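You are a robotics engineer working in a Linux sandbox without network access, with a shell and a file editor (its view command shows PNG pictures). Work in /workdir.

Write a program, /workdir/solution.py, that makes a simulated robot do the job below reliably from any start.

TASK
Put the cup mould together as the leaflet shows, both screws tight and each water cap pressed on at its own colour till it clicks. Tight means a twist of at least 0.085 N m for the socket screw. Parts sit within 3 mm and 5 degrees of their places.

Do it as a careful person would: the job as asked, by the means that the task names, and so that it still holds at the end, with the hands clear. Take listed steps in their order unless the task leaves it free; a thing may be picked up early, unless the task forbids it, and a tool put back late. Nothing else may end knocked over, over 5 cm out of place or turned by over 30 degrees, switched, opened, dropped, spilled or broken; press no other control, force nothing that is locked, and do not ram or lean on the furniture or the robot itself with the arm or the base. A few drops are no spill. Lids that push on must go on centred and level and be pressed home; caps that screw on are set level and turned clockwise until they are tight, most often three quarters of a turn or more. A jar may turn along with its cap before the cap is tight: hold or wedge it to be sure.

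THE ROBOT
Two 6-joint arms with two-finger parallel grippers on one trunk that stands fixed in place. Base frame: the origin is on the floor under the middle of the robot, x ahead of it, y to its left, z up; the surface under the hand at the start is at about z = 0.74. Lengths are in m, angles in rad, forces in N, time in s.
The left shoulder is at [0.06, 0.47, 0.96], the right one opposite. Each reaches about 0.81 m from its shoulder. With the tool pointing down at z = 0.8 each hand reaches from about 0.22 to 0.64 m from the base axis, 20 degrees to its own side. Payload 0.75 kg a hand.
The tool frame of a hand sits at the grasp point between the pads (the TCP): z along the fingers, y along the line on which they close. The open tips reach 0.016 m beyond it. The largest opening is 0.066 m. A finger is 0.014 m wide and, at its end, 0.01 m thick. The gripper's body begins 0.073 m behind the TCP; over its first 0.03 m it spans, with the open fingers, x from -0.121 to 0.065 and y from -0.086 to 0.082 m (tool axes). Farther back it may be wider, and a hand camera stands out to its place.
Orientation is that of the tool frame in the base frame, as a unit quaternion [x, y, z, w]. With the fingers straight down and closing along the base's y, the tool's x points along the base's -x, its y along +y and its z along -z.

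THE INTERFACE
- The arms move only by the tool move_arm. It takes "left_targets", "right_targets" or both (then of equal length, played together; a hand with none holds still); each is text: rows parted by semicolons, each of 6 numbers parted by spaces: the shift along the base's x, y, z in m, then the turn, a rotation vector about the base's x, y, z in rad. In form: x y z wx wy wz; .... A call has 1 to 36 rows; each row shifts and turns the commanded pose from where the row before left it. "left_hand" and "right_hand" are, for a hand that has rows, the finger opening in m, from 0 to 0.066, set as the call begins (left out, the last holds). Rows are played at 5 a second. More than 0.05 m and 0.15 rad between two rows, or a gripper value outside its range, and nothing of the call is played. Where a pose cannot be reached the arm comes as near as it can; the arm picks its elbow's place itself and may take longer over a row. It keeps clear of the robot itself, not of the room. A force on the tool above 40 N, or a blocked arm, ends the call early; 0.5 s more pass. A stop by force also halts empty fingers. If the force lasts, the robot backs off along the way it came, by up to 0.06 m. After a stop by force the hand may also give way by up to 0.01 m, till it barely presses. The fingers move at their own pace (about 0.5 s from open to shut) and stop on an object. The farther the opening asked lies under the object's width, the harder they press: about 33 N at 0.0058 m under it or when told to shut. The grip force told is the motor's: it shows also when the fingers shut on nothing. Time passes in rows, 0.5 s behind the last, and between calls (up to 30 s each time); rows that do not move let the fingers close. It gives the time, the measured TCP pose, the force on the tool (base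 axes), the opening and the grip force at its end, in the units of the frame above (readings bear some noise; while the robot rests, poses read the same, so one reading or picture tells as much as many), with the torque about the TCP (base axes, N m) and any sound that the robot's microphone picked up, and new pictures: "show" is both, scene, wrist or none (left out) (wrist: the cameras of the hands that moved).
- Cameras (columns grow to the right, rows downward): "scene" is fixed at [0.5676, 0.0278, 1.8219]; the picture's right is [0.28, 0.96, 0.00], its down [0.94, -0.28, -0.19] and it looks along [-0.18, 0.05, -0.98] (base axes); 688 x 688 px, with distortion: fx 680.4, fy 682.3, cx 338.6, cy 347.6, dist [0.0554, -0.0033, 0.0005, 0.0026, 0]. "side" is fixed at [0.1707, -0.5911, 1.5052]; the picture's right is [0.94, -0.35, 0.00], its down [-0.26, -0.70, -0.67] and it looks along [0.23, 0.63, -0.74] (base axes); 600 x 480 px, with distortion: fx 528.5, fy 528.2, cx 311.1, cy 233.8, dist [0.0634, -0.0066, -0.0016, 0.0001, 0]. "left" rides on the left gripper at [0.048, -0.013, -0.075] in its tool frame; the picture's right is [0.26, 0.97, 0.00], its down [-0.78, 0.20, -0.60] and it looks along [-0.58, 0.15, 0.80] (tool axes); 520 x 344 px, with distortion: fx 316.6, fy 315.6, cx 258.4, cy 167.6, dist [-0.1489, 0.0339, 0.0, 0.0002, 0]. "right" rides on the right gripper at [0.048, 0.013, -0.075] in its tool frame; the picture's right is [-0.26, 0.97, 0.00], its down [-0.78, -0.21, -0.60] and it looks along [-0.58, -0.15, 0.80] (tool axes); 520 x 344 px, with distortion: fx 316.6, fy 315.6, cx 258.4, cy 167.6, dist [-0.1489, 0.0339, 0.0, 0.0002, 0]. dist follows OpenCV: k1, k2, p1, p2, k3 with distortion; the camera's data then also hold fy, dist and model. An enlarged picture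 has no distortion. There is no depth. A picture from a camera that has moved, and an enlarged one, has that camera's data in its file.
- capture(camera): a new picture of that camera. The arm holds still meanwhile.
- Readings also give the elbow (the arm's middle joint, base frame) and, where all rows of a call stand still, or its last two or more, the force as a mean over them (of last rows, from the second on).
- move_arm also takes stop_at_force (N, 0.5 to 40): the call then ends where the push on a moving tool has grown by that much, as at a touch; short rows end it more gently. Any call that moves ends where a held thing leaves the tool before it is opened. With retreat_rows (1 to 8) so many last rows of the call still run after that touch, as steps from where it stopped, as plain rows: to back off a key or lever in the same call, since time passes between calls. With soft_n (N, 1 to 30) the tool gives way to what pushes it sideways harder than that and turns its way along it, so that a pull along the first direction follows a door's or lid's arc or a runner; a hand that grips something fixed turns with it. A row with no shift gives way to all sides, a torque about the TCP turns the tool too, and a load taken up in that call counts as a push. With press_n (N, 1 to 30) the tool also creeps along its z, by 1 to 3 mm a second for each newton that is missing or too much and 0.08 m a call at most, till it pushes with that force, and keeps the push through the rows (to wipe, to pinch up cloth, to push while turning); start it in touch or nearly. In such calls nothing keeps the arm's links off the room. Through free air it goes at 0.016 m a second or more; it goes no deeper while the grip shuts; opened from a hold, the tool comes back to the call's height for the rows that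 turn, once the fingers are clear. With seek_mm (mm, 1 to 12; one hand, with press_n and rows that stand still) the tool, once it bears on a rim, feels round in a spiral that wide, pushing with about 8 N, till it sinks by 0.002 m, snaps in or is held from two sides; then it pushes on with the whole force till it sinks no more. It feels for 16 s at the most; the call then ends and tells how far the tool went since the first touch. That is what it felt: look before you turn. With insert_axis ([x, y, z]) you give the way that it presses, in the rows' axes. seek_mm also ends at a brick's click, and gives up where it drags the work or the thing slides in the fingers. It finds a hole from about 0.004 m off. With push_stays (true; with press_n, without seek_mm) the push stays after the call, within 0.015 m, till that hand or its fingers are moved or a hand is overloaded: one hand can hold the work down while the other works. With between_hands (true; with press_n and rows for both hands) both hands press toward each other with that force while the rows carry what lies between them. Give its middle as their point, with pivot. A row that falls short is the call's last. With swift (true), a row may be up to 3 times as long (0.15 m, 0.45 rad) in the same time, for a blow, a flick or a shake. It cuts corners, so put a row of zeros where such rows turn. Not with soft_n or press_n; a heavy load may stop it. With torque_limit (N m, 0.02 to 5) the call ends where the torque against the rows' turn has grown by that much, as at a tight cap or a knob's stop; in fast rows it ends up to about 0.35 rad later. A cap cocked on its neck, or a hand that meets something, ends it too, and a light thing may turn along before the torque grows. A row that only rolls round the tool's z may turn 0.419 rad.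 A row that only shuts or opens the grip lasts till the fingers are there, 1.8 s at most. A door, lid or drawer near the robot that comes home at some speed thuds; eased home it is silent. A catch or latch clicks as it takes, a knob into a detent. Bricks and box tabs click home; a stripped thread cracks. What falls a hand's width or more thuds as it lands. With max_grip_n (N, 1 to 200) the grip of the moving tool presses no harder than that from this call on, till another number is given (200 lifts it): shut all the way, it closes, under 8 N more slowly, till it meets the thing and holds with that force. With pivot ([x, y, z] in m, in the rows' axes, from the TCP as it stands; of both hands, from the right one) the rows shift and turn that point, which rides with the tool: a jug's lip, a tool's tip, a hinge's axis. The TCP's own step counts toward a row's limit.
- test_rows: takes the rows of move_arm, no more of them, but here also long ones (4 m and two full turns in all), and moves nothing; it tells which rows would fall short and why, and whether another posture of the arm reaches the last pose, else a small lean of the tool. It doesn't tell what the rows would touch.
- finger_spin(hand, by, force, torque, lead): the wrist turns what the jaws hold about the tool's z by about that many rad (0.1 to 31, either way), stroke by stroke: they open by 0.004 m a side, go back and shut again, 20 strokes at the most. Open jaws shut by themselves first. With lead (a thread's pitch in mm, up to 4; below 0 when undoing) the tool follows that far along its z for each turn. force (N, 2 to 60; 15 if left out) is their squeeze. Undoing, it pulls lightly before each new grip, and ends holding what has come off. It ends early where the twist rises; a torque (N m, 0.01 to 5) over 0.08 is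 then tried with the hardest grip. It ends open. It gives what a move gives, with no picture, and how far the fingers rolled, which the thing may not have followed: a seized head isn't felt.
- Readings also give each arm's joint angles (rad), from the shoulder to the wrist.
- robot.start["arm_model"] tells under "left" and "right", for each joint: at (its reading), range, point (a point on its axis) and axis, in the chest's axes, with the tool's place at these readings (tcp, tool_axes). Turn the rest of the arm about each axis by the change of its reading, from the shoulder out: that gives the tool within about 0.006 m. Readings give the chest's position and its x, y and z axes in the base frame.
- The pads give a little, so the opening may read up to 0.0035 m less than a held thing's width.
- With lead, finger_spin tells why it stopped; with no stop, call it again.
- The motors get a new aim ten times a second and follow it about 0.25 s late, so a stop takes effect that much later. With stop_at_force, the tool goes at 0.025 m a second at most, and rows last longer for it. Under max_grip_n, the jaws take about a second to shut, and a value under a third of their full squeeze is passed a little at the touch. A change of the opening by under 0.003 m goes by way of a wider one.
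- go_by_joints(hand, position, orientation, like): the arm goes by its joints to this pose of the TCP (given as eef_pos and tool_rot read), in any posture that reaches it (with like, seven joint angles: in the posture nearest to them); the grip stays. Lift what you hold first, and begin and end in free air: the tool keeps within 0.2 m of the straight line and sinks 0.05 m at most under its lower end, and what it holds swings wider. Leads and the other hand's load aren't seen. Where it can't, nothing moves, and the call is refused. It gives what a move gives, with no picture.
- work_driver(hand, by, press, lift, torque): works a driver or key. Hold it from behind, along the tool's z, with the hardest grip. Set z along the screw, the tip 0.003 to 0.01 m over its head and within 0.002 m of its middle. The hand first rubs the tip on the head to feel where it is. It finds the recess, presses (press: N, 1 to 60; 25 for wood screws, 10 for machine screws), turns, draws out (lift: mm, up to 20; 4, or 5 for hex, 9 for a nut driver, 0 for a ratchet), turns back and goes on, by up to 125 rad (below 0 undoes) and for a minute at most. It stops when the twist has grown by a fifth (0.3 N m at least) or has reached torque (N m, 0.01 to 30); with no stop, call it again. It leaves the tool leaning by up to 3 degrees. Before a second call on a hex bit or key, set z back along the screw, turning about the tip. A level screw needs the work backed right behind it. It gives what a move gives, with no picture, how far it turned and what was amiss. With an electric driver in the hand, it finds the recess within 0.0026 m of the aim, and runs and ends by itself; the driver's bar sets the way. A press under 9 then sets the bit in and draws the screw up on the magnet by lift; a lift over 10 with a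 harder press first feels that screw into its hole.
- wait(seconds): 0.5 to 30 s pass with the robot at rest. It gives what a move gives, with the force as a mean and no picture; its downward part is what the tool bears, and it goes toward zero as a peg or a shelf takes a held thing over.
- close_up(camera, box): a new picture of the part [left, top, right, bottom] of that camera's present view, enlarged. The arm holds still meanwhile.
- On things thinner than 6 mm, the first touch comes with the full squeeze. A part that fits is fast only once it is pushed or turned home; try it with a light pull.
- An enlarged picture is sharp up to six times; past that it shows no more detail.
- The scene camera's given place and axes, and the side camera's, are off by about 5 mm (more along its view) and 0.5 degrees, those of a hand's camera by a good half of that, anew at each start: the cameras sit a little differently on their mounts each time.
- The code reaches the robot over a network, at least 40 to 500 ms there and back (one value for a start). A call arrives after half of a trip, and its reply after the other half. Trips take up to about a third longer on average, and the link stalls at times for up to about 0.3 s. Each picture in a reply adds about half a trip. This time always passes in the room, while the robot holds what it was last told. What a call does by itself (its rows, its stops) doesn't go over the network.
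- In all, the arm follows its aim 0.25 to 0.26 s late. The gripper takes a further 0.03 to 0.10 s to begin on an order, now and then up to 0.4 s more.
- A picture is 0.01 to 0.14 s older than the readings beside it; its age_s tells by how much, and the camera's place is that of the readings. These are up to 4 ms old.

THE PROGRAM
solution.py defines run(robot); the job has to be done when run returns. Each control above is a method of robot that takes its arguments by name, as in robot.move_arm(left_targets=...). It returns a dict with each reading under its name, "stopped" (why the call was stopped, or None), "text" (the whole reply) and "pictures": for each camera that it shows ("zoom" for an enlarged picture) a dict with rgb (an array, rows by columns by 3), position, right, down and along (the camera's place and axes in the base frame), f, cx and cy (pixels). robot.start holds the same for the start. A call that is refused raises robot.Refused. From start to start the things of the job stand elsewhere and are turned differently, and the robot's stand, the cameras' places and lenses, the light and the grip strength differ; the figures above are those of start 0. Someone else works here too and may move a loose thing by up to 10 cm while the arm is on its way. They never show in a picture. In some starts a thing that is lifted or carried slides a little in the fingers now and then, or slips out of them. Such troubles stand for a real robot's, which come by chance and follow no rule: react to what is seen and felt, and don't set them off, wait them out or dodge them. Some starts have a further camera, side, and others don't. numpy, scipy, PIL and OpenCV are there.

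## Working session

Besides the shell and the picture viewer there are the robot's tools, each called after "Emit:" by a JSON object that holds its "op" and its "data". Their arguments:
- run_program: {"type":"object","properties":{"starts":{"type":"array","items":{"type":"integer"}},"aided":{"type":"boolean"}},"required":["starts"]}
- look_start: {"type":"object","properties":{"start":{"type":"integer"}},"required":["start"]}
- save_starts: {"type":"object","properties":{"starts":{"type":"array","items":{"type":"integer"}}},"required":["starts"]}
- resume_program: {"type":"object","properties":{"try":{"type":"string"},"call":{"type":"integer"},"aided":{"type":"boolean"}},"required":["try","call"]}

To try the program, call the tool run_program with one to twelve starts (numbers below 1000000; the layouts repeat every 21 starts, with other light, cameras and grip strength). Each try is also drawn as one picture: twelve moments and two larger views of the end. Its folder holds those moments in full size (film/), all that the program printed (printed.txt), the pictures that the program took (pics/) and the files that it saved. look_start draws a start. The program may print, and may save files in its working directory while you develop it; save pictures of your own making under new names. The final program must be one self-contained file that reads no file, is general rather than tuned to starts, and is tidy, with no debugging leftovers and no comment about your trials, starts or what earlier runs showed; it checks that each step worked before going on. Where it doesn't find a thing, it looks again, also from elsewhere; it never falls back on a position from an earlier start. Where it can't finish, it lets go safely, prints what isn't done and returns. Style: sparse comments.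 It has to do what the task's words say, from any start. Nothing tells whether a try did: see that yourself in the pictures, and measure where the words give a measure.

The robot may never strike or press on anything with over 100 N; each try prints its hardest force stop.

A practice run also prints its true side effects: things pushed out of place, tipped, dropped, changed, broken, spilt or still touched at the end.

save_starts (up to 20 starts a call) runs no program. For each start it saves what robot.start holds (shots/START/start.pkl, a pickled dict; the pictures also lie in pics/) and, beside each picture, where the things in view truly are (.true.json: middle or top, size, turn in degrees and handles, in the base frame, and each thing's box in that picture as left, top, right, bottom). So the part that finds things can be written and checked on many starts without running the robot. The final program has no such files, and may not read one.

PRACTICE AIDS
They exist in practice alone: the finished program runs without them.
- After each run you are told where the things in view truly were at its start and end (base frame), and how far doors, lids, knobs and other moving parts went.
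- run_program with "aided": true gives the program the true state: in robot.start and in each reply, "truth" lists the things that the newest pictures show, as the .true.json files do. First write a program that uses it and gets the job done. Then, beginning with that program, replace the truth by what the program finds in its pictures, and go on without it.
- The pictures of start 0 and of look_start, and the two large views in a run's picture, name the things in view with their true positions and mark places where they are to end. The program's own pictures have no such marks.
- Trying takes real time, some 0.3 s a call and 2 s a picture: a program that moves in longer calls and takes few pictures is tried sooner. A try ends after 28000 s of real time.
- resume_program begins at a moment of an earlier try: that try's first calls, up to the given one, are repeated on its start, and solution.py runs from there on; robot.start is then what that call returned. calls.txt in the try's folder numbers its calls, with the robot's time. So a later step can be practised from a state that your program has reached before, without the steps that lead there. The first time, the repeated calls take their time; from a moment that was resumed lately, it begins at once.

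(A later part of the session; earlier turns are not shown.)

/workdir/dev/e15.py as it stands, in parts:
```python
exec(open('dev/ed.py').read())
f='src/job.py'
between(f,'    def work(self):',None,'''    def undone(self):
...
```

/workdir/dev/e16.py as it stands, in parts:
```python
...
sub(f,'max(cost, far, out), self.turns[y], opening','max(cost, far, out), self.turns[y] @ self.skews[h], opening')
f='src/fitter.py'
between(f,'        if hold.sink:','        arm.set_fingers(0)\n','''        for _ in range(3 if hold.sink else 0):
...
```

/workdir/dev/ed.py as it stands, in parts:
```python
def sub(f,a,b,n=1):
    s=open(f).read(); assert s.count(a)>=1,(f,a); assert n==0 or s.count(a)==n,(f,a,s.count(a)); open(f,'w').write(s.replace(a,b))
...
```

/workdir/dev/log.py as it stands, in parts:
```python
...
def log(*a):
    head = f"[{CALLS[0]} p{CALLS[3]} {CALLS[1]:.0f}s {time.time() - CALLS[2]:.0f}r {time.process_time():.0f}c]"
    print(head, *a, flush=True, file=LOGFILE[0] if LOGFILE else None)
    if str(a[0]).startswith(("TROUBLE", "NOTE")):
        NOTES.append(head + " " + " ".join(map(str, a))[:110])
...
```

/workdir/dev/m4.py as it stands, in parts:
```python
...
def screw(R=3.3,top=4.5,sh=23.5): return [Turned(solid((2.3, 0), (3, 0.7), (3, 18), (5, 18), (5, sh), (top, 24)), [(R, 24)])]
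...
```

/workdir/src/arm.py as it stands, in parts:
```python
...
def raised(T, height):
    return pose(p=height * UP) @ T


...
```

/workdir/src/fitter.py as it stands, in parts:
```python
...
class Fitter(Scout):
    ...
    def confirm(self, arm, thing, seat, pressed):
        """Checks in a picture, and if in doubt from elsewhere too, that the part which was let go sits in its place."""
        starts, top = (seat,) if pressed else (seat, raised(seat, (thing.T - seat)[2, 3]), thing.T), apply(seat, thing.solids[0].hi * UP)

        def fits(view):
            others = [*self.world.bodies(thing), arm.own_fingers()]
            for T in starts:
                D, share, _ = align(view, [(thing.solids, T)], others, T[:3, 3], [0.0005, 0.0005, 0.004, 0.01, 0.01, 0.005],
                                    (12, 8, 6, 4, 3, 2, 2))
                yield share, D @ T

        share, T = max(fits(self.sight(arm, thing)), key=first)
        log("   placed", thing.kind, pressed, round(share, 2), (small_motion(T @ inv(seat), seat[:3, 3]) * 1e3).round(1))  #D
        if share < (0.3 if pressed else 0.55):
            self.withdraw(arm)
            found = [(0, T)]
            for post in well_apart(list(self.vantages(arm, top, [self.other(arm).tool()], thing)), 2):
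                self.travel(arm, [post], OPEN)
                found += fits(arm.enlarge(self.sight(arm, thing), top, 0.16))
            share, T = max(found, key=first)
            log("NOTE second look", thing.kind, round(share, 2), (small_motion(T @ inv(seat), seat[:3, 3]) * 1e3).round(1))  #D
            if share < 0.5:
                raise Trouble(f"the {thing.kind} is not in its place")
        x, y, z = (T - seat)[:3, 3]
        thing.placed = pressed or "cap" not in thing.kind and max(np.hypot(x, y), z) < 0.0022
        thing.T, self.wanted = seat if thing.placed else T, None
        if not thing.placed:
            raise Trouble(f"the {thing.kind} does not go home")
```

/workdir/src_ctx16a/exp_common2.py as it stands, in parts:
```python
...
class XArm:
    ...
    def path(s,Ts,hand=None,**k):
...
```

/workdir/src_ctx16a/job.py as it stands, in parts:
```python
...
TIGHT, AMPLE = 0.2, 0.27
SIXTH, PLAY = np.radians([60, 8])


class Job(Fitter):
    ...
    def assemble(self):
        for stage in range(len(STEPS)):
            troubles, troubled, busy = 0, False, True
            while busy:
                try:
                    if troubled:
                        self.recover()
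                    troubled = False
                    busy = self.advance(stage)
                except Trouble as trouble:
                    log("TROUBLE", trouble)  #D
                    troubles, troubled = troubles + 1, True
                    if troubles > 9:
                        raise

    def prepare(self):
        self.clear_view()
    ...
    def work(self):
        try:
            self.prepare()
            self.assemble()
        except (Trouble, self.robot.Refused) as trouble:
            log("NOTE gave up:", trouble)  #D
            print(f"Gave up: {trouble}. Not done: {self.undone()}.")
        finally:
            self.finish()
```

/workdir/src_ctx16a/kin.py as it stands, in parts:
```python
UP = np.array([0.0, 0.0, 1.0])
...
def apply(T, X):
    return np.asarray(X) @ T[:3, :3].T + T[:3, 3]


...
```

```bash
cd /workdir; cat > /tmp/e1.py <<'EOF'
import sys; sys.path.insert(0,'dev')
from ed import *
sub('src/job.py','''                    log("TROUBLE", trouble)  #D
                    troubles, troubled = troubles + 1, True
                    if troubles > 9:
                        raise
''','''                    log("TROUBLE", trouble)  #D
                    troubles, troubled = troubles + 1, True
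                    if troubles > 9 or max(arm.reading["t"] for arm in self.arms) > PATIENCE:
                        raise
                    print(f"Trying again: {trouble}.")
''')
sub('src/job.py','''SIXTH, PLAY = np.radians([60, 8])
''','''SIXTH, PLAY = np.radians([60, 8])
PATIENCE = 6000
''')
sub('src/job.py','''            self.assemble()
        except''','''            self.assemble()
            twists = " and ".join(f"{screw.twist:.2f}" for screw in self.seated)
            print(f"Done. The twist on the screws read {twists} N m.")
        except''')
sub('src/fitter.py','''        starts, top = (seat,) if pressed else (seat, raised(seat, (thing.T - seat)[2, 3]), thing.T), apply(seat, thing.solids[0].hi * UP)
''','''        starts = (seat,) if pressed else (seat, raised(seat, (thing.T - seat)[2, 3]), thing.T)
        top = apply(seat, thing.solids[0].hi * UP)
''')
EOF
python3 /tmp/e1.py; cat my/p1_a.txt my/p1_b.txt | grep -v "time for"; cat src/scout.py
```

```text
0 [0.46 0.03] screw:l36/4/1@0[-19. 118.]->[-210.   60.] screw:l29/0/1@0[17. 90.]->[-390.  140.] core:r46/2/6 insert:r15/0/9 insert:l8/0/9 45
16 [0.46 0.03] screw:l22/0/0@0[-7. 93.]->[-270.   80.] screw:l36/14/1@3[  8. 158.]->[-350.   60.] insert:l8/0/9 insert:r15/1/9 48
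18 [0.51 0.13] screw:l29/3/0@0[ 38. 109.]->[-210.   90.] ring:r41/1/7 insert:r46/1/10 insert:l22/1/9 25


PARKING = (0.92, 1.5, -1.4)
ROBOT_STAND = [slab(400, 1600, 700, 845, at=(-5, 0))]
STAR = np.vstack([np.eye(3), -np.eye(3)])
ROUGH = np.array([0.001, 0.001, 0.001, 1e-4, 1e-4, 1e-4])


def cloud(arm, poses):
    """Points on the forearm, the hand and its load, in all these poses."""
    P = [hand_points(arm.side, OPEN, 20)]
    if arm.load:
        P += [apply(arm.grip, s.skin[::4]) for s in arm.load.solids]
    forearms = [np.linspace(*chain(arm.side, q)[1][2:4], 13) for q in ik(arm.side, np.array(poses))]
    return np.vstack([*apply_each(np.array(poses), np.vstack(P)), *(np.vstack(forearms)[:, None] + 0.04 * STAR)])


def well_apart(vantages, count):
    """The poses of those vantages that, between them, fix a point best."""
    sights = [(T, (np.eye(3) - np.outer(ray, ray) / (ray @ ray)) / (ray @ ray)) for T, ray in vantages]
    groups = combinations(sights[::1 + len(sights) // (24 if count > 2 else 200)], min(count, len(sights)))
    return [T for T, _ in min(groups, key=lambda g: np.trace(np.linalg.inv(sum(s for _, s in g) + 0.1 * np.eye(3))))]


class Scout:
    """Moves both arms about the table, and looks with them."""

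    def __init__(self, robot):
        self.robot = robot
        self.world = World(robot)
        self.arms = [Arm(robot, side) for side in ("left", "right")]
        self.out, self.wanted = list(self.arms), None

    def other(self, arm):
        return self.arms[1 - self.arms.index(arm)]

    def clearance(self, arm, poses):
        P, other = cloud(arm, poses), self.other(arm)
        beside = cKDTree(cloud(other, [other.tool()])).query(P)[0].min() - 0.015
        return min(gap(P, self.world.bodies(arm.load)).min(), beside)

    def route(self, arm, T):
        """A way up to travelling height and across to T that is within reach and clear of things."""
        up = arm.way_up(arm.tool())
        roll = arm.joints(up[-1])[5]
        up += [up[-1] @ pose(rz(-np.sign(roll) * turn)) for turn in np.arange(0.12, abs(roll) - 2.5, 0.12)]
        a, b = arm.polar(up[-1]), arm.polar(T)
        choices = [[]] + [[np.r_[c[0], r, c[2:]] for c in (a, b)] for r in (0.5, 0.43, 0.36)]
        choices += [[np.r_[(a[0] + b[0]) / 2, 0.3, a[2], (a[3] + b[3]) / 2, 0]]]
        choices += [[np.r_[c[0], r, c[2] + rise, c[3], 0] for c in (a, b)] for r, rise in ((0.4, 0), (0.27, 0.03), (0.4, 0.07))]
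        choices += [[c + (0, 0, rise, 0, 0) for c in (a, b)] for rise in (0.05, 0.1)]
        least = min(0.012, self.clearance(arm, [up[-1], T]) - 0.002)
        for via in choices:
            across = np.array(arm.sweep(a, *via, b))
            if arm.reaches(across[:-1]).all() and self.clearance(arm, across) > least:
                return up[1:] + list(across[:-1]) + [T]
            log("   barred", a.round(2), b.round(2), arm.reaches(across[:-1]).mean().round(2), arm.joints(across)[:, 4].min().round(2), round(self.clearance(arm, across), 3), round(least, 3))  #D
        raise Trouble(f"no way for the {arm.side} arm")

    def travel(self, arm, way, opening=None):
        """Goes to the upper end of the way, and down it."""
        other = self.other(arm)
        if other in self.out and not other.load:
            self.park(other)
        self.out = [arm] + [other] * (other in self.out)
        arm.go(self.route(arm, way[-1]) + way[-2::-1], opening)

    def park(self, arm, bearing=PARKING[0]):
        arm.go(self.route(arm, arm.folded(bearing)))
        self.out = [a for a in self.out if a is not arm] + [arm] * (bearing < 0)

    def clear_view(self):
        """Parks each arm where it hides least of the table from the scene camera."""
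        eye = np.array(self.robot.start["pictures"]["scene"]["position"])
        for arm in sorted(self.arms, key=lambda a: a not in self.out):
            bearing = min(PARKING, key=lambda b: arm.shadow(arm.folded(b), eye) + 0.02 * PARKING.index(b))
            if arm in self.out or bearing != PARKING[0]:
                self.park(arm, bearing)

    def lookout(self, arm, point, turn, lean, distance=None):
        """A pose at travelling height from which the hand's camera looks at the point, or as near as it gets."""
        bearing = np.arctan2(*(point - SHOULDER[arm.side])[1::-1])
        R = tool_rot(bearing + turn, lean)
        eye, along = R @ arm.mount[:3, 3], R @ rot((0, 0.1, 0)) @ arm.mount[:3, 2]
        distance = distance or np.hypot(*along[:2]) * (point[2] - TRAVEL - eye[2]) / along[2]
        return arm.ascent(pose(R, [*(point - eye)[:2] - distance * along[:2] / np.hypot(*along[:2]), TRAVEL]), 0)[0]

    def calibrate(self, arm):
        world, views = self.world, []
        centre = world.one("base").middle
        own = min((t.middle for t in world.things if t.loose), key=lambda p: abs(p[1] - 0.8 * SHOULDER[arm.side][1]))
        for point, turn, lean in ((own, 0, 0), (centre, 0, 0.05), (centre, 0.7, 0.15), (centre, -0.7, 0.15), (centre, 0, 0.4)):
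            T = self.lookout(arm, point, turn, lean)
            if arm.reaches(T):
                self.travel(arm, [T], OPEN)
                views.append(arm.view())
        arm.calibrate_mount(views)
        bodies = world.bodies(world.one("leaflet"))
        shares = [arm.locate(view, bodies, doubt=0.0003) for view in views[1:] + views[:1]]
        if sum(share > 0.55 for share in shares) < 2:
            raise Trouble(f"the {arm.side} hand's camera does not find the mould")
        for view in views:
            view.T = arm.tool(view.q) @ arm.mount
            world.look_with_hand(view, arm.own_fingers(view.q))

    def look_round(self, place, turn=0.0):
        """Looks at what stands round this place on the table with a hand's camera."""
        point, options = np.r_[place[:2], TABLE], []
        for arm, lean in product(self.arms, (0.3, 0.5, 0.7, 0.9)):
            T = self.lookout(arm, point, turn, lean)
            if arm.reaches(T) and self.clearance(arm, [T]) > 0.02:
                x, y, z = apply(inv(T @ arm.mount), point)
                options.append((np.hypot(x / z, y / z + 0.1) + 0.2 * lean + 0.2 * (arm not in self.out), arm, T))
        if options:
            _, arm, T = min(options, key=first)
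            self.travel(arm, [T], OPEN)
            view = arm.view()
            arm.locate(view, self.world.bodies(self.world.one("leaflet")), doubt=0.001)
            self.world.look_with_hand(view, arm.own_fingers())

    def look_from_above(self):
        self.clear_view()
        return self.world.look_again("scene")

    def search(self, places=()):
        """Looks for the missing parts: at the likely places, then from the scene camera, then all over the table."""
        def look(how, *where):
            known, changes = world.things[:], ()
            with suppress(Trouble):
                changes = how(*where) if world.missing() else ()
                for thing in [t for t in world.things if t not in known and t.kind in world.upset and t.round]:
                    self.examine(thing, True)
            return changes

        world = self.world
        for place in places:
            look(self.look_round, place)
        for place, kind in product([*look(self.look_from_above), *places[:1]] if world.upset else (), sorted(world.upset)):
            if kind in world.missing() and kind not in PLATES:
                foot = np.r_[place[:2], TABLE]
                level = heights(foot, [t.body for t in world.things if t.kind == "base" or t.kind in PLATES])
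                world.things.append(Thing(kind, pose(p=foot + level * UP)))
                self.examine(world.things[-1], False)
        for turn, place in product((0.8, -0.8), places):
            look(self.look_round, place, turn)
        for k, y in enumerate(np.arange(-0.45, 0.5, 0.18)):
            for x in (0.33, 0.5, 0.65)[::(-1) ** k]:
                look(self.look_round, (x, y))

    def examine(self, thing, seen):
        """Makes sure, in enlarged pictures from several sides, of a part that may have fallen over."""
        world, point, looks = self.world, thing.middle, []
        found = [(arm, list(self.vantages(arm, point, [self.other(arm).folded(PARKING[0])], thing))) for arm in self.arms]
        arm, vantages = max(found, key=lambda f: len(f[1]) + 5 * (f[0] in self.out))
        for post in well_apart(vantages, 3):
            self.travel(arm, [post], OPEN)
            view = arm.view()
            arm.locate(view, world.bodies(thing, world.one("leaflet")), doubt=0.001)
            near = arm.enlarge(view, point, 0.16)
            near.white = table_colour(view, [arm.own_fingers(), *world.bodies()])
            looks.append((near, arm.own_fingers()))
            keep("examine", CALLS[3], thing.kind, thing.T.copy(), arm.own_fingers()[1], arm.width, near.white, near)  #D
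        score, T = world.best_posture(thing, looks) if looks else (seen, thing.T)
        log("NOTE examined", thing.kind, seen, round(score, 2), Thing(thing.kind, T).middle, T[:3, 2].round(2))  #D
        tell_truth(thing.kind)  #D
        world.things.remove(thing)
        if score > 0.34 and not world.taken(thing.kind, T):
            world.things.append(Thing(thing.kind, T))
            world.things[-1].examined = True
        elif seen:
            world.not_there.append(thing)

    def look_at(self, arm, thing, reach=9):
        """Sets a standing part's place right from the hand's picture; a mere glimpse of it tells no distance."""
        world, view = self.world, arm.view()
        others = world.bodies(thing, world.one("leaflet"))
        arm.locate(view, [*others, thing.body], doubt=0.001)
        others += [arm.own_fingers(), self.other(arm).own_fingers()]
        T = slide(view, thing.solids, thing.T, others, reach, 0.004 if self.other(arm).load is thing else 1e-6)
        shown = true_face(view, thing.kind, T, others) if thing.kind in PLATES and thing.kind in world.upset else T
        score, sight, _ = match(view, thing.solids, shown, others)
        log("   seen", thing.kind, round(score, 2), round(sight, 2), ((T - thing.T)[:3, 3] * 1e3).round(1))  #D
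        if score < 0.36:
            world.not_there.append(Thing(thing.kind, thing.T))
            raise Trouble(f"the {thing.kind} is not where it was")
        ray, shift = (T - view.T)[:2, 3], (T - thing.T)[:2, 3]
        if sight < 0.4 and np.linalg.norm(shift) < 0.004:
            T[:2, 3] -= ray * (ray @ shift) / (ray @ ray)
        thing.T = shown
        if shown is not T:
            self.wanted = None
            raise Trouble(f"the {thing.kind} lies the other way up")

    def sight(self, arm, but=None):
        """Takes a picture at the mould, and from it the places of the hand, its load and the top plate."""
        view, things = arm.view(), self.world.things
        fixed = [t for t in things if t is not but and (t.placed or t.kind in ("base", "rack", "holder"))]
        if arm.load:
            arm.check_grip(view, [t.body for t in fixed])
        hiding = [t.body for t in things if t.kind != "leaflet" and t not in fixed]
        arm.locate(view, [t.body for t in fixed], [*hiding, self.other(arm).own_fingers()])
        top = self.world.top()
        if top.loose and top is not but:
            others = [*self.world.bodies(top), arm.own_fingers()]
            D, seen, _ = align(view, [top.body], others, top.T[:3, 3], [4e-4, 4e-4, 1e-6, 1e-6, 1e-6, 0.002], (3, 2, 2))
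            if seen > 0.6:
                top.T = D @ top.T
            log("   top", round(seen, 2), ((top.T - self.world.one("base").T)[:2, 3] * 1e3).round(2))  #D
        return view

    def vantages(self, arm, point, poses, but=None):
        """The poses, clear of the other hand in these poses, from which the point shows; each with its line of sight."""
        other = self.other(arm)
        taken, bodies = cKDTree(cloud(other, poses)), self.world.bodies(other.load, but)
        screens = [*bodies, other.own_fingers(), (ROBOT_STAND, np.eye(4))]
        for turn, lean, distance in product(np.linspace(-1.2, 1.2, 9), (0.2, 0.45, 0.7, 0.9), (0.15, 0.22, 0.28, 0.34, 0.42)):
            T = self.lookout(arm, point, turn, lean, distance)
            eye, (x, y, z) = (T @ arm.mount)[:3, 3], apply(inv(T @ arm.mount), point)
            if abs(x) < 0.25 * z and -0.4 * z < y < 0.15 * z and strain(arm, T) < 5:
                P, marks = cloud(arm, [T]), point + np.outer((0.002, 0.015), UP)
                if taken.query(P)[0].min() > 0.04 and gap(P, bodies).min() > 0.02:
                    if not hidden(marks, eye, [*screens, (fingers(OPEN, 3.0), T)]).any():
                        yield T, point - eye

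    def posts(self, arm, point, poses):
        """Two vantages from which the other hand sees where something is."""
        found = list(self.vantages(self.other(arm), point, [*poses, *arm.way_up(arm.tool(), *arm.retreat)]))
        log("   posts", len(found), [((T @ self.other(arm).mount)[:3, 3] - point).round(2) for T in well_apart(found, 2)])  #D
        return well_apart(found, 2)

    def watch(self, arm, target, point, posts):
        """Measures, with the other hand's camera, how the load stands to the target at the point; False if unseen."""
        helper, thing, world, looks = self.other(arm), arm.load, self.world, []
        arm.feel_load()
        thing.T = arm.held()
        for post in posts:
            if np.linalg.norm((helper.tool() - post)[:3, 3]) > 0.01:
                self.travel(helper, [post], OPEN)
            view, hands = helper.view(), [arm.own_fingers(), helper.own_fingers()]
            helper.locate(view, world.bodies(thing, world.one("leaflet")), [thing.body, *hands], 0.0005)
            near = helper.enlarge(view, (point + thing.T[:3, 3]) / 2 + 0.01 * UP, 0.065)
            D, seen, _ = pinpoint(near, [target.body], [*world.bodies(target), *hands], point, np.diag(ROUGH) ** 2)
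            log("   target", round(seen, 2), (small_motion(D, point)[:3] * 1e3).round(2))  #D
            if seen > 0.3:
                view.T, near.T = inv(D) @ view.T, inv(D) @ near.T
            looks += [(picture, [*world.bodies(thing), *hands]) for picture in (view, near)[thing.kind != "key":]]
            keep("watch", CALLS[3], target.kind, target.T.copy(), thing.kind, thing.T.copy(), None, arm.own_fingers()[1], arm.width, view, near)  #D
        thing.T, score = track(looks, *thing.body) if looks else (thing.T, 1.0)
        arm.grip = inv(arm.tool()) @ thing.T
        posts.reverse()
        return score > 0.3
```

```bash
cd /workdir; sleep 100; cat my/p1_a.txt my/p1_b.txt | grep -v "time for"; ps aux | grep p1.py | wc -l
```

```text
0 [0.46 0.03] screw:l36/4/1@0[-19. 118.]->[-210.   60.] screw:l29/0/1@0[17. 90.]->[-390.  140.] core:r46/2/6 insert:r15/0/9 insert:l8/0/9 45
7 [ 0.41 -0.02] screw:r36/7/1@0[ 85. 154.]->[ -60. -170.] insert:l22/2/9 insert:r0/0/9 red cap:l0/2/1@10[-146.  -12.]->[ -20. -150.] 42
2 [ 0.41 -0.07] insert:l36/0/9 insert:r0/0/9 35
5 [0.51 0.18] screw:l41/1/1@0[170. 102.]->[-400.   90.] insert:r54/1/11 insert:l41/0/10 runner:l22/0/1@6[-338.  193.]->[-280.  110.]WEB 30
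16 [0.46 0.03] screw:l22/0/0@0[-7. 93.]->[-270.   80.] screw:l36/14/1@3[  8. 158.]->[-350.   60.] insert:l8/0/9 insert:r15/1/9 48
18 [0.51 0.13] screw:l29/3/0@0[ 38. 109.]->[-210.   90.] ring:r41/1/7 insert:r46/1/10 insert:l22/1/9 25
1 [ 0.46 -0.02] insert:l22/0/9 insert:l29/1/9 26
12 [ 0.46 -0.02] insert:r22/0/9 insert:r8/0/9 29
15 [ 0.46 -0.02] screw:r22/2/0@0[ 76. 116.]->[ -60. -180.] insert:r8/0/9 insert:r22/0/9 runner:l15/0/1@6[-339.  211.]->[-380.  140.]WEB bush:r36/1/8 39
3
```

```bash
cd /workdir; export OMP_NUM_THREADS=1 OPENBLAS_NUM_THREADS=1; cat dev/t12.py; (timeout 200 python3 dev/mock.py 5 > /tmp/mock5.out 2>&1; tail -5 /tmp/mock5.out; tail -5 my/mock.txt); cat my/p1_a.txt | tail -1
```

```text
exec(open('dev/sn.py').read())
import time
def log(*a): pass
kinds=sys.argv[1].split(',')
for st in sys.argv[2:]:
    run=f'033_start{st}'; S=snaps(run); state={}; last=None
    for p in sorted(S):
        s=S[p]
        if s['load'] is None:
            if last and last[0]==s['side']: last=None
            continue
        w=snapworld(s); thing=w.things[s['load']]
        if thing.kind not in kinds and kinds!=['all']: continue
        if last!=(s['side'],s['load']): last=(s['side'],s['load']); state={k:(s['grip'],1.0) for k in(0,1)}; g0=s['grip']; print('--',st,thing.kind)
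        v,_=snapview(run,p,S); out=[]
        for k in (0,1):
            a=snaparm(s); a.load=thing; a.hold=Hold(0,0,0,0,0); a.grip,a.shown=state[k]; a.first_grip=g0; t0=time.time()
            a.check_grip(v,[t.body for t in w.things if t.placed or t.kind in('base','rack','holder')]*k); state[k]=(a.grip,a.shown)
            x=small_motion(inv(g0)@a.grip,np.zeros(3)); out.append(f'{a.shown:.2f} {(x[:3]*1e3).round(1)} {np.degrees(x[3:5]).round(1)} {time.time()-t0:.1f}s'.ljust(46))
        print(p,round((s['tool']@g0)[2,3]*1e3-740,1),*out)
[644 p177 1244s 44r 44c] NOTE twist 0.27 44.0
[670 p186 1311s 45r 46c] NOTE pecks key screw 1
[680 p186 1331s 45r 46c] NOTE twist 0.27 44.0
[723 p199 1416s 47r 48c] NOTE pecks key holder 1
[845, 1623.3000000000045, 1797916633.3836617, 234]
[842 p234 1612s 50r 51c]    top 0.9 [0. 0.]
[842 p234 1612s 50r 51c]    placed blue cap True 0.9 [0. 0. 0. 0. 0. 0.]
[843 p234 1616s 50r 51c]       TEXT 
[844 p234 1617s 50r 51c]       TEXT 
[845 p234 1623s 50r 51c]       TEXT 
13 [0.51 0.13] insert:l8/0/9 insert:l22/0/9 31
```

```bash
cd /workdir; export OMP_NUM_THREADS=1 OPENBLAS_NUM_THREADS=1; cat /tmp/mock5.out; (timeout 170 python3 dev/t12.py all 104 > my/t12_104.txt 2>&1 &); timeout 170 python3 dev/t12.py all 97 > my/t12_97.txt 2>&1; sleep 3; cat my/t12_104.txt | cut -c1-125
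```

```text
Done. The twist on the screws read 0.27 and 0.27 N m.
[402 p122 695s 36r 37c] NOTE pecks screw runner 1
[438 p135 770s 39r 39c] NOTE pecks screw runner 1
[520 p149 963s 40r 41c] NOTE seated 1500.0
[588 p161 1122s 41r 42c] NOTE seated 1470.0
[634 p177 1224s 44r 44c] NOTE pecks key screw 1
[644 p177 1244s 44r 44c] NOTE twist 0.27 44.0
[670 p186 1311s 45r 46c] NOTE pecks key screw 1
[680 p186 1331s 45r 46c] NOTE twist 0.27 44.0
[723 p199 1416s 47r 48c] NOTE pecks key holder 1
[845, 1623.3000000000045, 1797916633.3836617, 234]
-- 104 screw
19 145.4 0.62 [-0.2 -0.  -0.5] [-0.   0.6] 0.3s         0.62 [-0.2 -0.  -0.5] [-0.   0.6] 0.3s        
20 14.6 0.67 [-0.8  0.1 -0.2] [0.  1.2] 0.0s           0.67 [-0.8  0.1 -0.2] [0.  1.2] 0.0s          
21 -0.2 0.77 [-0.6  0.3 -0.4] [0.1 1.1] 0.0s           0.77 [-0.6  0.3 -0.4] [0.1 1.1] 0.0s          
-- 104 screw
25 146.9 0.71 [0.6 0.1 0.9] [0.  0.1] 0.3s              0.71 [0.6 0.1 0.9] [0.  0.1] 0.3s             
26 15.3 0.76 [1.1 0.2 0.7] [ 0.  -0.3] 0.0s            0.76 [1.1 0.2 0.7] [ 0.  -0.3] 0.0s           
27 0.5 0.74 [1.3 0.2 0.6] [ 0.  -0.5] 0.0s            0.74 [1.3 0.2 0.6] [ 0.  -0.5] 0.0s           
-- 104 core
39 131.9 0.81 [-0.3 -0.1  0.2] [0.1 0.3] 0.0s           0.81 [-0.3 -0.1  0.2] [0.1 0.3] 0.0s          
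40 43.8 0.91 [-0.3 -0.   0.1] [0.2 0.4] 0.0s           0.91 [-0.3 -0.   0.1] [0.2 0.4] 0.0s          
41 33.8 0.87 [-0.3 -0.   0. ] [0.2 0.4] 0.0s           0.87 [-0.3 -0.   0. ] [0.2 0.4] 0.0s          
42 27.2 0.88 [ 1.2 -0.  -0. ] [ 0.2 -2.6] 0.0s         0.93 [ 1.2 -0.  -0. ] [ 0.2 -2.7] 0.0s        
43 12.1 0.77 [1.1 0.  0.1] [ 0.2 -2.6] 0.4s            0.90 [1.1 0.  0.1] [ 0.2 -2.6] 0.0s           
-- 104 core
47 139.2 0.87 [ 0.5 -0.1  0.3] [0.  0.4] 0.0s           0.87 [ 0.5 -0.1  0.3] [0.  0.4] 0.0s          
48 74.1 0.88 [ 0.5 -0.1  0.2] [0.  0.4] 0.0s           0.88 [ 0.5 -0.1  0.2] [0.  0.4] 0.0s          
49 36.2 0.90 [ 0.5 -0.1  0.3] [0.  0.4] 0.0s           0.90 [ 0.5 -0.1  0.3] [0.  0.4] 0.0s          
50 26.2 0.85 [ 2.1 -0.1  0.3] [ 0.2 -3.1] 0.0s         0.90 [ 2.1 -0.   0.3] [ 0.2 -3.1] 0.0s        
51 12.4 0.84 [ 2.1 -0.   0.3] [ 0.3 -3. ] 0.0s         0.90 [2.1 0.  0.3] [ 0.3 -3. ] 0.0s           
-- 104 ring
55 168.1 0.92 [ 0.  -0.1 -0.5] [-0.1 -0.2] 0.0s         0.92 [ 0.  -0.1 -0.5] [-0.1 -0.2] 0.0s        
56 80.0 0.90 [ 0.  -0.1 -0.6] [-0.1 -0.3] 0.0s         0.90 [ 0.  -0.1 -0.6] [-0.1 -0.3] 0.0s        
57 60.7 0.90 [ 0.  -0.1 -0.6] [-0.1 -0.4] 0.0s         0.90 [ 0.  -0.1 -0.6] [-0.1 -0.4] 0.0s        
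58 47.7 0.75 [ 0.1 -0.1 -0.6] [-0.2 -0.7] 0.5s         0.85 [ 0.1 -0.1 -0.7] [-0.2 -0.6] 0.0s        
59 31.1 0.57 [ 0.  -0.1 -0.5] [-0.2 -0.7] 0.5s         0.83 [ 0.  -0.1 -0.6] [-0.2 -0.5] 0.0s        
-- 104 ring
63 165.4 0.89 [ 1.5 -0.1 -0.5] [-0.   0.3] 0.5s         0.89 [ 1.5 -0.1 -0.5] [-0.   0.3] 0.6s        
64 80.0 0.92 [ 1.5 -0.1 -0.6] [-0.1  0.3] 0.0s         0.92 [ 1.5 -0.1 -0.6] [-0.1  0.3] 0.0s        
65 59.2 0.89 [ 1.6 -0.1 -0.6] [-0.1  0.2] 0.0s         0.89 [ 1.6 -0.1 -0.6] [-0.1  0.2] 0.0s        
66 47.6 0.67 [ 1.7 -0.1 -0.5] [-0.1 -0.3] 0.5s         0.84 [ 1.6 -0.1 -0.5] [-0.1 -0.1] 0.0s        
67 32.5 0.64 [ 1.6 -0.1 -0.4] [-0.1 -0.3] 0.0s         0.91 [ 1.6 -0.1 -0.5] [-0.1 -0.4] 0.0s        
-- 104 pillar
71 123.2 0.76 [ 1.1 -0.   1. ] [-0.1 -0.7] 0.3s         0.76 [ 1.1 -0.   1. ] [-0.1 -0.7] 0.3s        
72 73.4 0.84 [ 1.1 -0.   1.1] [-0.1 -0.8] 0.0s         0.84 [ 1.1 -0.   1.1] [-0.1 -0.8] 0.0s        
73 34.3 0.75 [ 1.1 -0.   1.2] [-0.2 -0.6] 0.3s         0.75 [ 1.1 -0.   1.2] [-0.2 -0.6] 0.3s        
74 28.7 0.85 [ 2.1 -0.   1.1] [-0.2 -1.3] 0.0s         0.87 [ 2.1 -0.   1.1] [-0.2 -1.3] 0.0s        
75 24.9 0.79 [ 2.9 -0.1  1. ] [-0.3 -1.8] 0.0s         0.84 [ 2.8 -0.1  1. ] [-0.3 -1.6] 0.0s        
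76 10.6 0.59 [ 3.3 -0.1  1. ] [-0.3 -2.1] 0.3s         0.77 [ 2.9 -0.1  1. ] [-0.3 -1.7] 0.3s        
-- 104 pillar
80 117.9 0.76 [-0.8  0.2  0.3] [ 0. -0.] 0.3s           0.76 [-0.8  0.2  0.3] [ 0. -0.] 0.3s          
81 74.4 0.84 [-1.   0.1  0.3] [-0.1  0. ] 0.0s         0.84 [-1.   0.1  0.3] [-0.1  0. ] 0.0s        
82 37.0 0.77 [-1.   0.   0.5] [-0.1 -0.1] 0.3s         0.77 [-1.   0.   0.5] [-0.1 -0.1] 0.3s        
83 23.4 0.63 [ 0.3 -0.1  0.5] [-0.2 -1.3] 0.3s         0.78 [ 0.  -0.1  0.5] [-0.2 -1.1] 0.0s        
84 12.6 0.51 [ 0.3 -0.1  0.6] [-0.2 -1.5] 0.3s         0.74 [-0.1 -0.1  0.6] [-0.2 -1.2] 0.0s        
-- 104 stripper
88 167.1 0.90 [ 0.8  0.1 -0.6] [-0.   0.4] 0.0s         0.90 [ 0.8  0.1 -0.6] [-0.   0.4] 0.0s        
89 98.7 0.86 [ 1.   0.1 -0.7] [-0.1  0.3] 0.0s         0.86 [ 1.   0.1 -0.7] [-0.1  0.3] 0.0s        
90 87.9 0.86 [ 1.   0.1 -0.8] [-0.1  0.3] 0.0s         0.86 [ 1.   0.1 -0.8] [-0.1  0.3] 0.0s        
91 73.9 0.89 [ 0.9  0.2 -0.9] [-0.1  0.3] 0.0s         0.89 [ 0.9  0.2 -0.9] [-0.1  0.3] 0.0s        
92 31.4 0.67 [ 1.1  0.1 -0.8] [-0.1  0.2] 0.5s         0.88 [ 1.1  0.1 -0.8] [-0.2  0.2] 0.0s        
-- 104 cavity
96 146.2 0.97 [ 0.2  0.1 -0.2] [0.2 0.1] 0.0s           0.97 [ 0.2  0.1 -0.2] [0.2 0.1] 0.0s          
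97 95.6 0.98 [ 0.2  0.1 -0.3] [0.2 0.1] 0.0s           0.98 [ 0.2  0.1 -0.3] [0.2 0.1] 0.0s          
98 86.4 0.98 [ 0.2  0.2 -0.3] [0.3 0.1] 0.0s           0.98 [ 0.2  0.2 -0.3] [0.3 0.1] 0.0s          
99 70.7 0.98 [ 0.2  0.2 -0.3] [0.3 0.1] 0.0s           0.98 [ 0.2  0.2 -0.3] [0.3 0.1] 0.0s          
100 41.5 0.94 [ 0.1  0.2 -0.3] [0.3 0.2] 0.0s           0.98 [ 0.1  0.2 -0.3] [0.3 0.2] 0.0s          
-- 104 insert
104 139.6 0.78 [-0.1 -0.1 -0.1] [-0.  -0.1] 0.4s         0.78 [-0.1 -0.1 -0.1] [-0.  -0.1] 0.4s        
105 94.7 0.75 [-0.2 -0.1 -0. ] [-0.  -0.1] 0.0s         0.75 [-0.2 -0.1 -0. ] [-0.  -0.1] 0.0s        
106 75.7 0.74 [-0.2 -0.1  0.1] [ 0.  -0.1] 0.0s         0.74 [-0.2 -0.1  0.1] [ 0.  -0.1] 0.0s        
107 69.7 0.73 [ 0.2 -0.1 -0.1] [ 0.1 -0.6] 0.0s         0.73 [ 0.2 -0.1 -0.1] [ 0.1 -0.6] 0.0s        
108 69.5 0.75 [ 0.2 -0.  -0.1] [ 0.2 -0.7] 0.0s         0.75 [ 0.2 -0.  -0.1] [ 0.2 -0.7] 0.0s        
109 68.3 0.78 [-0.2  0.   0.2] [ 0.1 -0.1] 0.0s         0.75 [-0.3  0.   0.2] [ 0.2 -0.1] 0.0s        
110 74.0 0.74 [ 0. -0. -0.] [ 0.2 -0.5] 0.0s            0.74 [ 0. -0. -0.] [ 0.2 -0.4] 0.0s           
111 63.6 0.76 [1.3 0.1 0.1] [ 0.2 -2.6] 0.0s            0.81 [1.3 0.  0.2] [ 0.2 -2.6] 0.0s           
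112 41.6 0.61 [ 1.5  0.  -0.1] [ 0.2 -2.8] 0.4s         0.78 [1.3 0.  0.1] [ 0.2 -2.7] 0.0s           
-- 104 insert
116 137.9 0.85 [ 1.2 -0.2  0.9] [-0.1  0. ] 0.4s         0.85 [ 1.2 -0.2  0.9] [-0.1  0. ] 0.4s        
117 90.9 0.76 [ 1.3 -0.2  0.7] [-0.2 -0.2] 0.4s         0.76 [ 1.3 -0.2  0.7] [-0.2 -0.2] 0.5s        
118 76.3 0.78 [ 1.3 -0.2  0.8] [-0.1 -0.2] 0.0s         0.78 [ 1.3 -0.2  0.8] [-0.1 -0.2] 0.0s        
119 61.2 0.69 [ 2.2 -0.1  1. ] [-0.  -1.8] 0.4s         0.76 [ 2.1 -0.1  1. ] [-0.  -1.7] 0.0s        
120 41.6 0.52 [ 2.3 -0.1  0.9] [-0.  -1.8] 0.4s         0.73 [ 2.2 -0.1  1. ] [-0.  -1.8] 0.0s        
-- 104 runner
124 159.0 0.98 [-0.5  0.   0.5] [ 0.  -1.4] 0.0s         0.98 [-0.5  0.   0.5] [ 0.  -1.4] 0.0s        
125 95.3 0.95 [-0.6  0.   0.5] [ 0.  -1.4] 0.0s         0.95 [-0.6  0.   0.5] [ 0.  -1.4] 0.0s        
126 85.9 0.95 [-0.6  0.   0.5] [ 0.  -1.4] 0.0s         0.95 [-0.6  0.   0.5] [ 0.  -1.4] 0.0s        
127 74.7 0.93 [-0.6  0.   0.5] [ 0.  -1.4] 0.0s         0.93 [-0.6  0.   0.5] [ 0.  -1.4] 0.0s        
128 69.5 0.97 [-0.6  0.   0.5] [ 0.  -1.4] 0.0s         0.97 [-0.6  0.   0.5] [ 0.  -1.4] 0.0s        
-- 104 screw
132 145.8 0.70 [ 0.3 -0.1 -0.1] [-0.1 -0.7] 0.3s         0.70 [ 0.3 -0.1 -0.1] [-0.1 -0.7] 0.3s        
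133 100.3 0.72 [ 0.5 -0.  -0.1] [-0.1 -1.3] 0.0s         0.72 [ 0.5 -0.  -0.1] [-0.1 -1.3] 0.0s        
-- 104 screw
157 145.5 0.80 [1.3 0.  0.7] [-0.  -0.1] 0.2s            0.80 [1.3 0.  0.7] [-0.  -0.1] 0.3s           
158 94.3 0.73 [1.4 0.  0.9] [-0.1 -0.4] 0.3s            0.73 [1.4 0.  0.9] [-0.1 -0.4] 0.4s           
-- 104 key
202 103.5 0.94 [-0.4  0.1  0.2] [0.1 0.5] 0.0s           0.94 [-0.4  0.1  0.2] [0.1 0.5] 0.0s          
203 113.2 0.93 [-1.   0.1  0.3] [0.1 0.8] 0.0s           0.93 [-1.   0.1  0.3] [0.1 0.8] 0.0s          
216 112.7 0.93 [-1.9  0.2  0.5] [0.1 1.3] 0.0s           0.93 [-1.9  0.2  0.5] [0.1 1.3] 0.0s          
225 61.3 0.97 [-0.5  0.2  0.3] [0.2 0.5] 0.0s           0.97 [-0.5  0.2  0.3] [0.2 0.5] 0.0s          
-- 104 bush
237 142.3 0.90 [-0.6  0.1  0.3] [0.1 0.8] 0.0s           0.90 [-0.6  0.1  0.3] [0.1 0.8] 0.0s          
238 96.2 0.93 [-0.8  0.2  0.3] [0.2 0.9] 0.0s           0.93 [-0.8  0.2  0.3] [0.2 0.9] 0.0s          
239 88.8 0.94 [-0.7  0.2  0.3] [0.2 0.8] 0.0s           0.94 [-0.7  0.2  0.3] [0.2 0.8] 0.0s          
240 78.2 0.77 [0.1 0.2 0.3] [ 0.2 -1.7] 0.4s            0.94 [0.1 0.2 0.3] [ 0.2 -1.8] 0.0s           
241 69.6 0.68 [0.3 0.2 0.3] [ 0.2 -2. ] 0.4s            0.96 [0.3 0.2 0.3] [ 0.2 -2. ] 0.0s           
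-- 104 collar
245 160.0 0.94 [-0.3  0.  -0.1] [-0.3  0.3] 0.0s         0.94 [-0.3  0.  -0.1] [-0.3  0.3] 0.0s        
246 111.9 0.90 [-0.3  0.  -0.1] [-0.5  0.2] 0.0s         0.90 [-0.3  0.  -0.1] [-0.5  0.2] 0.0s        
247 100.8 0.90 [-0.3 -0.  -0.1] [-0.6  0.2] 0.0s         0.90 [-0.3 -0.  -0.1] [-0.6  0.2] 0.0s        
248 89.9 0.83 [-0.3 -0.  -0.1] [-0.6  0. ] 0.0s         0.90 [-0.3 -0.  -0.1] [-0.6  0. ] 0.0s        
249 83.9 0.80 [-0.3  0.  -0.1] [-0.6  0.2] 0.0s         0.89 [-0.3  0.  -0.1] [-0.6  0.2] 0.0s        
-- 104 red cap
253 159.3 0.68 [ 0.6 -0.1  0.9] [-0.1 -1.6] 0.4s         0.68 [ 0.6 -0.1  0.9] [-0.1 -1.6] 0.4s        
254 91.0 0.67 [ 0.5 -0.2  1.5] [-0.1 -1.8] 0.0s         0.67 [ 0.5 -0.2  1.5] [-0.1 -1.8] 0.0s        
255 31.1 0.64 [ 0.6 -0.1  1.4] [-0.1 -1.7] 0.0s         0.64 [ 0.6 -0.1  1.4] [-0.1 -1.7] 0.0s        
256 22.3 0.64 [ 0.6 -0.1  1.6] [-0.2 -2.1] 0.0s         0.64 [ 0.6 -0.1  1.6] [-0.2 -2.1] 0.0s        
257 11.6 0.62 [ 0.9 -0.1  1.8] [-0.2 -3.5] 0.0s         0.62 [ 0.9 -0.1  1.8] [-0.2 -3.5] 0.0s        
258 12.7 0.66 [ 0.8 -0.2  1.9] [-0.2 -3.7] 0.0s         0.66 [ 0.8 -0.2  1.9] [-0.2 -3.7] 0.0s        
259 12.6 0.65 [ 0.8 -0.2  2. ] [-0.2 -3.8] 0.0s         0.65 [ 0.8 -0.2  2. ] [-0.2 -3.8] 0.0s        
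260 11.7 0.67 [ 0.9 -0.2  1.9] [-0.2 -3.8] 0.0s         0.67 [ 0.9 -0.2  1.9] [-0.2 -3.8] 0.0s        
261 12.6 0.64 [ 0.9 -0.2  1.9] [-0.2 -3.9] 0.0s         0.64 [ 0.9 -0.2  1.9] [-0.2 -3.9] 0.0s        
262 12.3 0.63 [ 0.9 -0.2  1.9] [-0.3 -3.8] 0.0s         0.63 [ 0.9 -0.2  1.9] [-0.3 -3.8] 0.0s        
263 31.0 0.65 [ 0.5 -0.1  2. ] [-0.3 -3. ] 0.0s         0.65 [ 0.5 -0.1  2. ] [-0.3 -3. ] 0.0s        
264 21.1 0.65 [ 0.6 -0.1  2. ] [-0.3 -3.3] 0.0s         0.65 [ 0.6 -0.1  2. ] [-0.3 -3.3] 0.0s        
265 11.4 0.64 [ 0.7 -0.2  2. ] [-0.3 -3.6] 0.0s         0.64 [ 0.7 -0.2  2. ] [-0.3 -3.6] 0.0s        
266 11.9 0.61 [ 0.8 -0.2  1.9] [-0.3 -3.9] 0.0s         0.61 [ 0.8 -0.2  1.9] [-0.3 -3.9] 0.0s        
267 12.7 0.64 [ 1.  -0.2  1.8] [-0.3 -3.9] 0.0s         0.64 [ 1.  -0.2  1.8] [-0.3 -3.9] 0.0s        
268 12.1 0.64 [ 1.  -0.3  1.8] [-0.3 -3.8] 0.0s         0.64 [ 1.  -0.3  1.8] [-0.3 -3.8] 0.0s        
269 12.6 0.64 [ 0.9 -0.3  1.8] [-0.4 -3.9] 0.0s         0.64 [ 0.9 -0.3  1.8] [-0.4 -3.9] 0.0s        
270 12.2 0.64 [ 1.  -0.3  1.8] [-0.4 -4. ] 0.0s         0.64 [ 1.  -0.3  1.8] [-0.4 -4. ] 0.0s        
271 32.2 0.66 [ 0.6 -0.2  1.9] [-0.4 -3. ] 0.0s         0.66 [ 0.6 -0.2  1.9] [-0.4 -3. ] 0.0s        
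272 22.1 0.69 [ 0.7 -0.2  1.8] [-0.4 -3.1] 0.0s         0.69 [ 0.7 -0.2  1.8] [-0.4 -3.1] 0.0s        
273 12.0 0.63 [ 0.8 -0.2  1.9] [-0.4 -3.7] 0.4s         0.63 [ 0.8 -0.2  1.9] [-0.4 -3.7] 0.4s        
274 12.0 0.66 [ 0.9 -0.3  1.8] [-0.4 -4. ] 0.0s         0.66 [ 0.9 -0.3  1.8] [-0.4 -4. ] 0.0s        
275 12.6 0.66 [ 1.  -0.3  1.8] [-0.5 -3.9] 0.0s         0.66 [ 1.  -0.3  1.8] [-0.5 -3.9] 0.0s        
276 12.1 0.63 [ 1.  -0.3  1.8] [-0.5 -4.1] 0.0s         0.63 [ 1.  -0.3  1.8] [-0.5 -4.1] 0.0s        
277 12.5 0.67 [ 1.  -0.3  1.8] [-0.5 -4.1] 0.0s         0.67 [ 1.  -0.3  1.8] [-0.5 -4.1] 0.0s        
278 11.3 0.65 [ 1.  -0.3  1.8] [-0.5 -4.2] 0.0s         0.65 [ 1.  -0.3  1.8] [-0.5 -4.2] 0.0s        
279 31.4 0.65 [ 0.8 -0.3  1.6] [-0.6 -3.1] 0.0s         0.65 [ 0.8 -0.3  1.6] [-0.6 -3.1] 0.0s        
280 23.6 0.72 [ 0.8 -0.2  1.6] [-0.6 -3.3] 0.0s         0.72 [ 0.8 -0.2  1.6] [-0.6 -3.3] 0.0s        
281 22.3 0.73 [ 0.8 -0.2  1.7] [-0.6 -3.2] 0.0s         0.73 [ 0.8 -0.2  1.7] [-0.6 -3.2] 0.0s        
282 21.7 0.72 [ 0.8 -0.2  1.7] [-0.6 -3.2] 0.0s         0.72 [ 0.8 -0.2  1.7] [-0.6 -3.2] 0.0s        
283 11.6 0.64 [ 1.  -0.3  1.6] [-0.6 -4.1] 0.4s         0.64 [ 1.  -0.3  1.6] [-0.6 -4.1] 0.4s        
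284 12.9 0.69 [ 1.2 -0.4  1.6] [-0.6 -4.5] 0.0s         0.69 [ 1.2 -0.4  1.6] [-0.6 -4.5] 0.0s        
285 12.5 0.68 [ 1.2 -0.4  1.6] [-0.6 -4.5] 0.0s         0.68 [ 1.2 -0.4  1.6] [-0.6 -4.5] 0.0s        
286 12.0 0.65 [ 1.2 -0.4  1.6] [-0.6 -4.6] 0.0s         0.65 [ 1.2 -0.4  1.6] [-0.6 -4.6] 0.0s        
287 12.6 0.68 [ 1.3 -0.4  1.5] [-0.6 -4.6] 0.0s         0.68 [ 1.3 -0.4  1.5] [-0.6 -4.6] 0.0s        
288 12.5 0.68 [ 1.1 -0.4  1.6] [-0.6 -4.6] 0.0s         0.68 [ 1.1 -0.4  1.6] [-0.6 -4.6] 0.0s        
289 33.2 0.65 [ 0.8 -0.3  1.6] [-0.7 -3.6] 0.0s         0.65 [ 0.8 -0.3  1.6] [-0.7 -3.6] 0.0s        
290 24.1 0.64 [ 1.  -0.3  1.4] [-0.7 -3.5] 0.0s         0.64 [ 1.  -0.3  1.4] [-0.7 -3.5] 0.0s        
291 22.1 0.66 [ 0.9 -0.3  1.5] [-0.7 -3.6] 0.0s         0.66 [ 0.9 -0.3  1.5] [-0.7 -3.6] 0.0s        
292 11.6 0.64 [ 1.2 -0.4  1.6] [-0.7 -4.5] 0.0s         0.64 [ 1.2 -0.4  1.6] [-0.7 -4.5] 0.0s        
293 13.1 0.67 [ 1.3 -0.4  1.5] [-0.7 -4.7] 0.0s         0.67 [ 1.3 -0.4  1.5] [-0.7 -4.7] 0.0s        
294 11.7 0.69 [ 1.3 -0.4  1.5] [-0.7 -4.7] 0.0s         0.69 [ 1.3 -0.4  1.5] [-0.7 -4.7] 0.0s        
295 13.2 0.67 [ 1.2 -0.4  1.7] [-0.7 -4.8] 0.0s         0.67 [ 1.2 -0.4  1.7] [-0.7 -4.8] 0.0s        
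296 12.7 0.69 [ 1.3 -0.4  1.7] [-0.7 -4.9] 0.0s         0.69 [ 1.3 -0.4  1.7] [-0.7 -4.9] 0.0s        
297 12.2 0.69 [ 1.3 -0.4  1.6] [-0.7 -4.9] 0.0s         0.69 [ 1.3 -0.4  1.6] [-0.7 -4.9] 0.0s        
-- 104 red cap
301 165.2 0.62 [-0.  -0.1  0.9] [-0.  -0.7] 0.4s         0.62 [-0.  -0.1  0.9] [-0.  -0.7] 0.4s        
302 93.5 0.68 [-0.  -0.2  1.2] [-0.1 -0.8] 0.0s         0.68 [-0.  -0.2  1.2] [-0.1 -0.8] 0.0s        
303 31.6 0.63 [-0.8 -0.1  1.1] [-0.1  2.3] 0.4s         0.63 [-0.8 -0.1  1.1] [-0.1  2.3] 0.4s        
304 22.5 0.59 [-0.5 -0.1  1.1] [-0.1  1.5] 0.0s         0.59 [-0.5 -0.1  1.1] [-0.1  1.5] 0.0s        
305 22.9 0.56 [-0.3 -0.1  1.1] [-0.1  0.7] 0.0s         0.56 [-0.3 -0.1  1.1] [-0.1  0.7] 0.0s        
306 11.8 0.57 [-0.6 -0.1  1.1] [-0.1  1.5] 0.0s         0.57 [-0.6 -0.1  1.1] [-0.1  1.5] 0.0s        
307 12.9 0.60 [-0.8 -0.1  1.1] [-0.1  2.1] 0.0s         0.60 [-0.8 -0.1  1.1] [-0.1  2.1] 0.0s        
308 11.1 0.60 [-0.7 -0.1  1.1] [-0.1  2.4] 0.0s         0.60 [-0.7 -0.1  1.1] [-0.1  2.4] 0.0s        
-- 104 blue cap
312 160.8 0.74 [ 0.1  0.1 -0.3] [-0.  -3.1] 0.4s         0.74 [ 0.1  0.1 -0.3] [-0.  -3.1] 0.4s        
313 92.4 0.71 [ 0.1  0.1 -0.3] [ 0.  -2.8] 0.0s         0.71 [ 0.1  0.1 -0.3] [ 0.  -2.8] 0.0s        
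314 31.4 0.70 [ 0.1  0.1 -0.3] [ 0.  -2.8] 0.0s         0.70 [ 0.1  0.1 -0.3] [ 0.  -2.8] 0.0s        
315 25.4 0.68 [ 0.1  0.1 -0.3] [ 0.  -2.8] 0.0s         0.68 [ 0.1  0.1 -0.3] [ 0.  -2.8] 0.0s        
316 24.6 0.70 [ 0.2  0.1 -0.4] [ 0.  -2.8] 0.0s         0.70 [ 0.2  0.1 -0.4] [ 0.  -2.8] 0.0s        
317 24.5 0.73 [ 0.2  0.1 -0.3] [ 0.  -2.9] 0.0s         0.73 [ 0.2  0.1 -0.3] [ 0.  -2.9] 0.0s        
318 13.3 0.66 [ 0.4  0.1 -0.4] [ 0.  -3.2] 0.3s         0.66 [ 0.4  0.1 -0.4] [ 0.  -3.2] 0.4s        
319 13.1 0.70 [ 0.6  0.1 -0.2] [ 0.  -4.8] 0.0s         0.70 [ 0.6  0.1 -0.2] [ 0.  -4.8] 0.0s        
```

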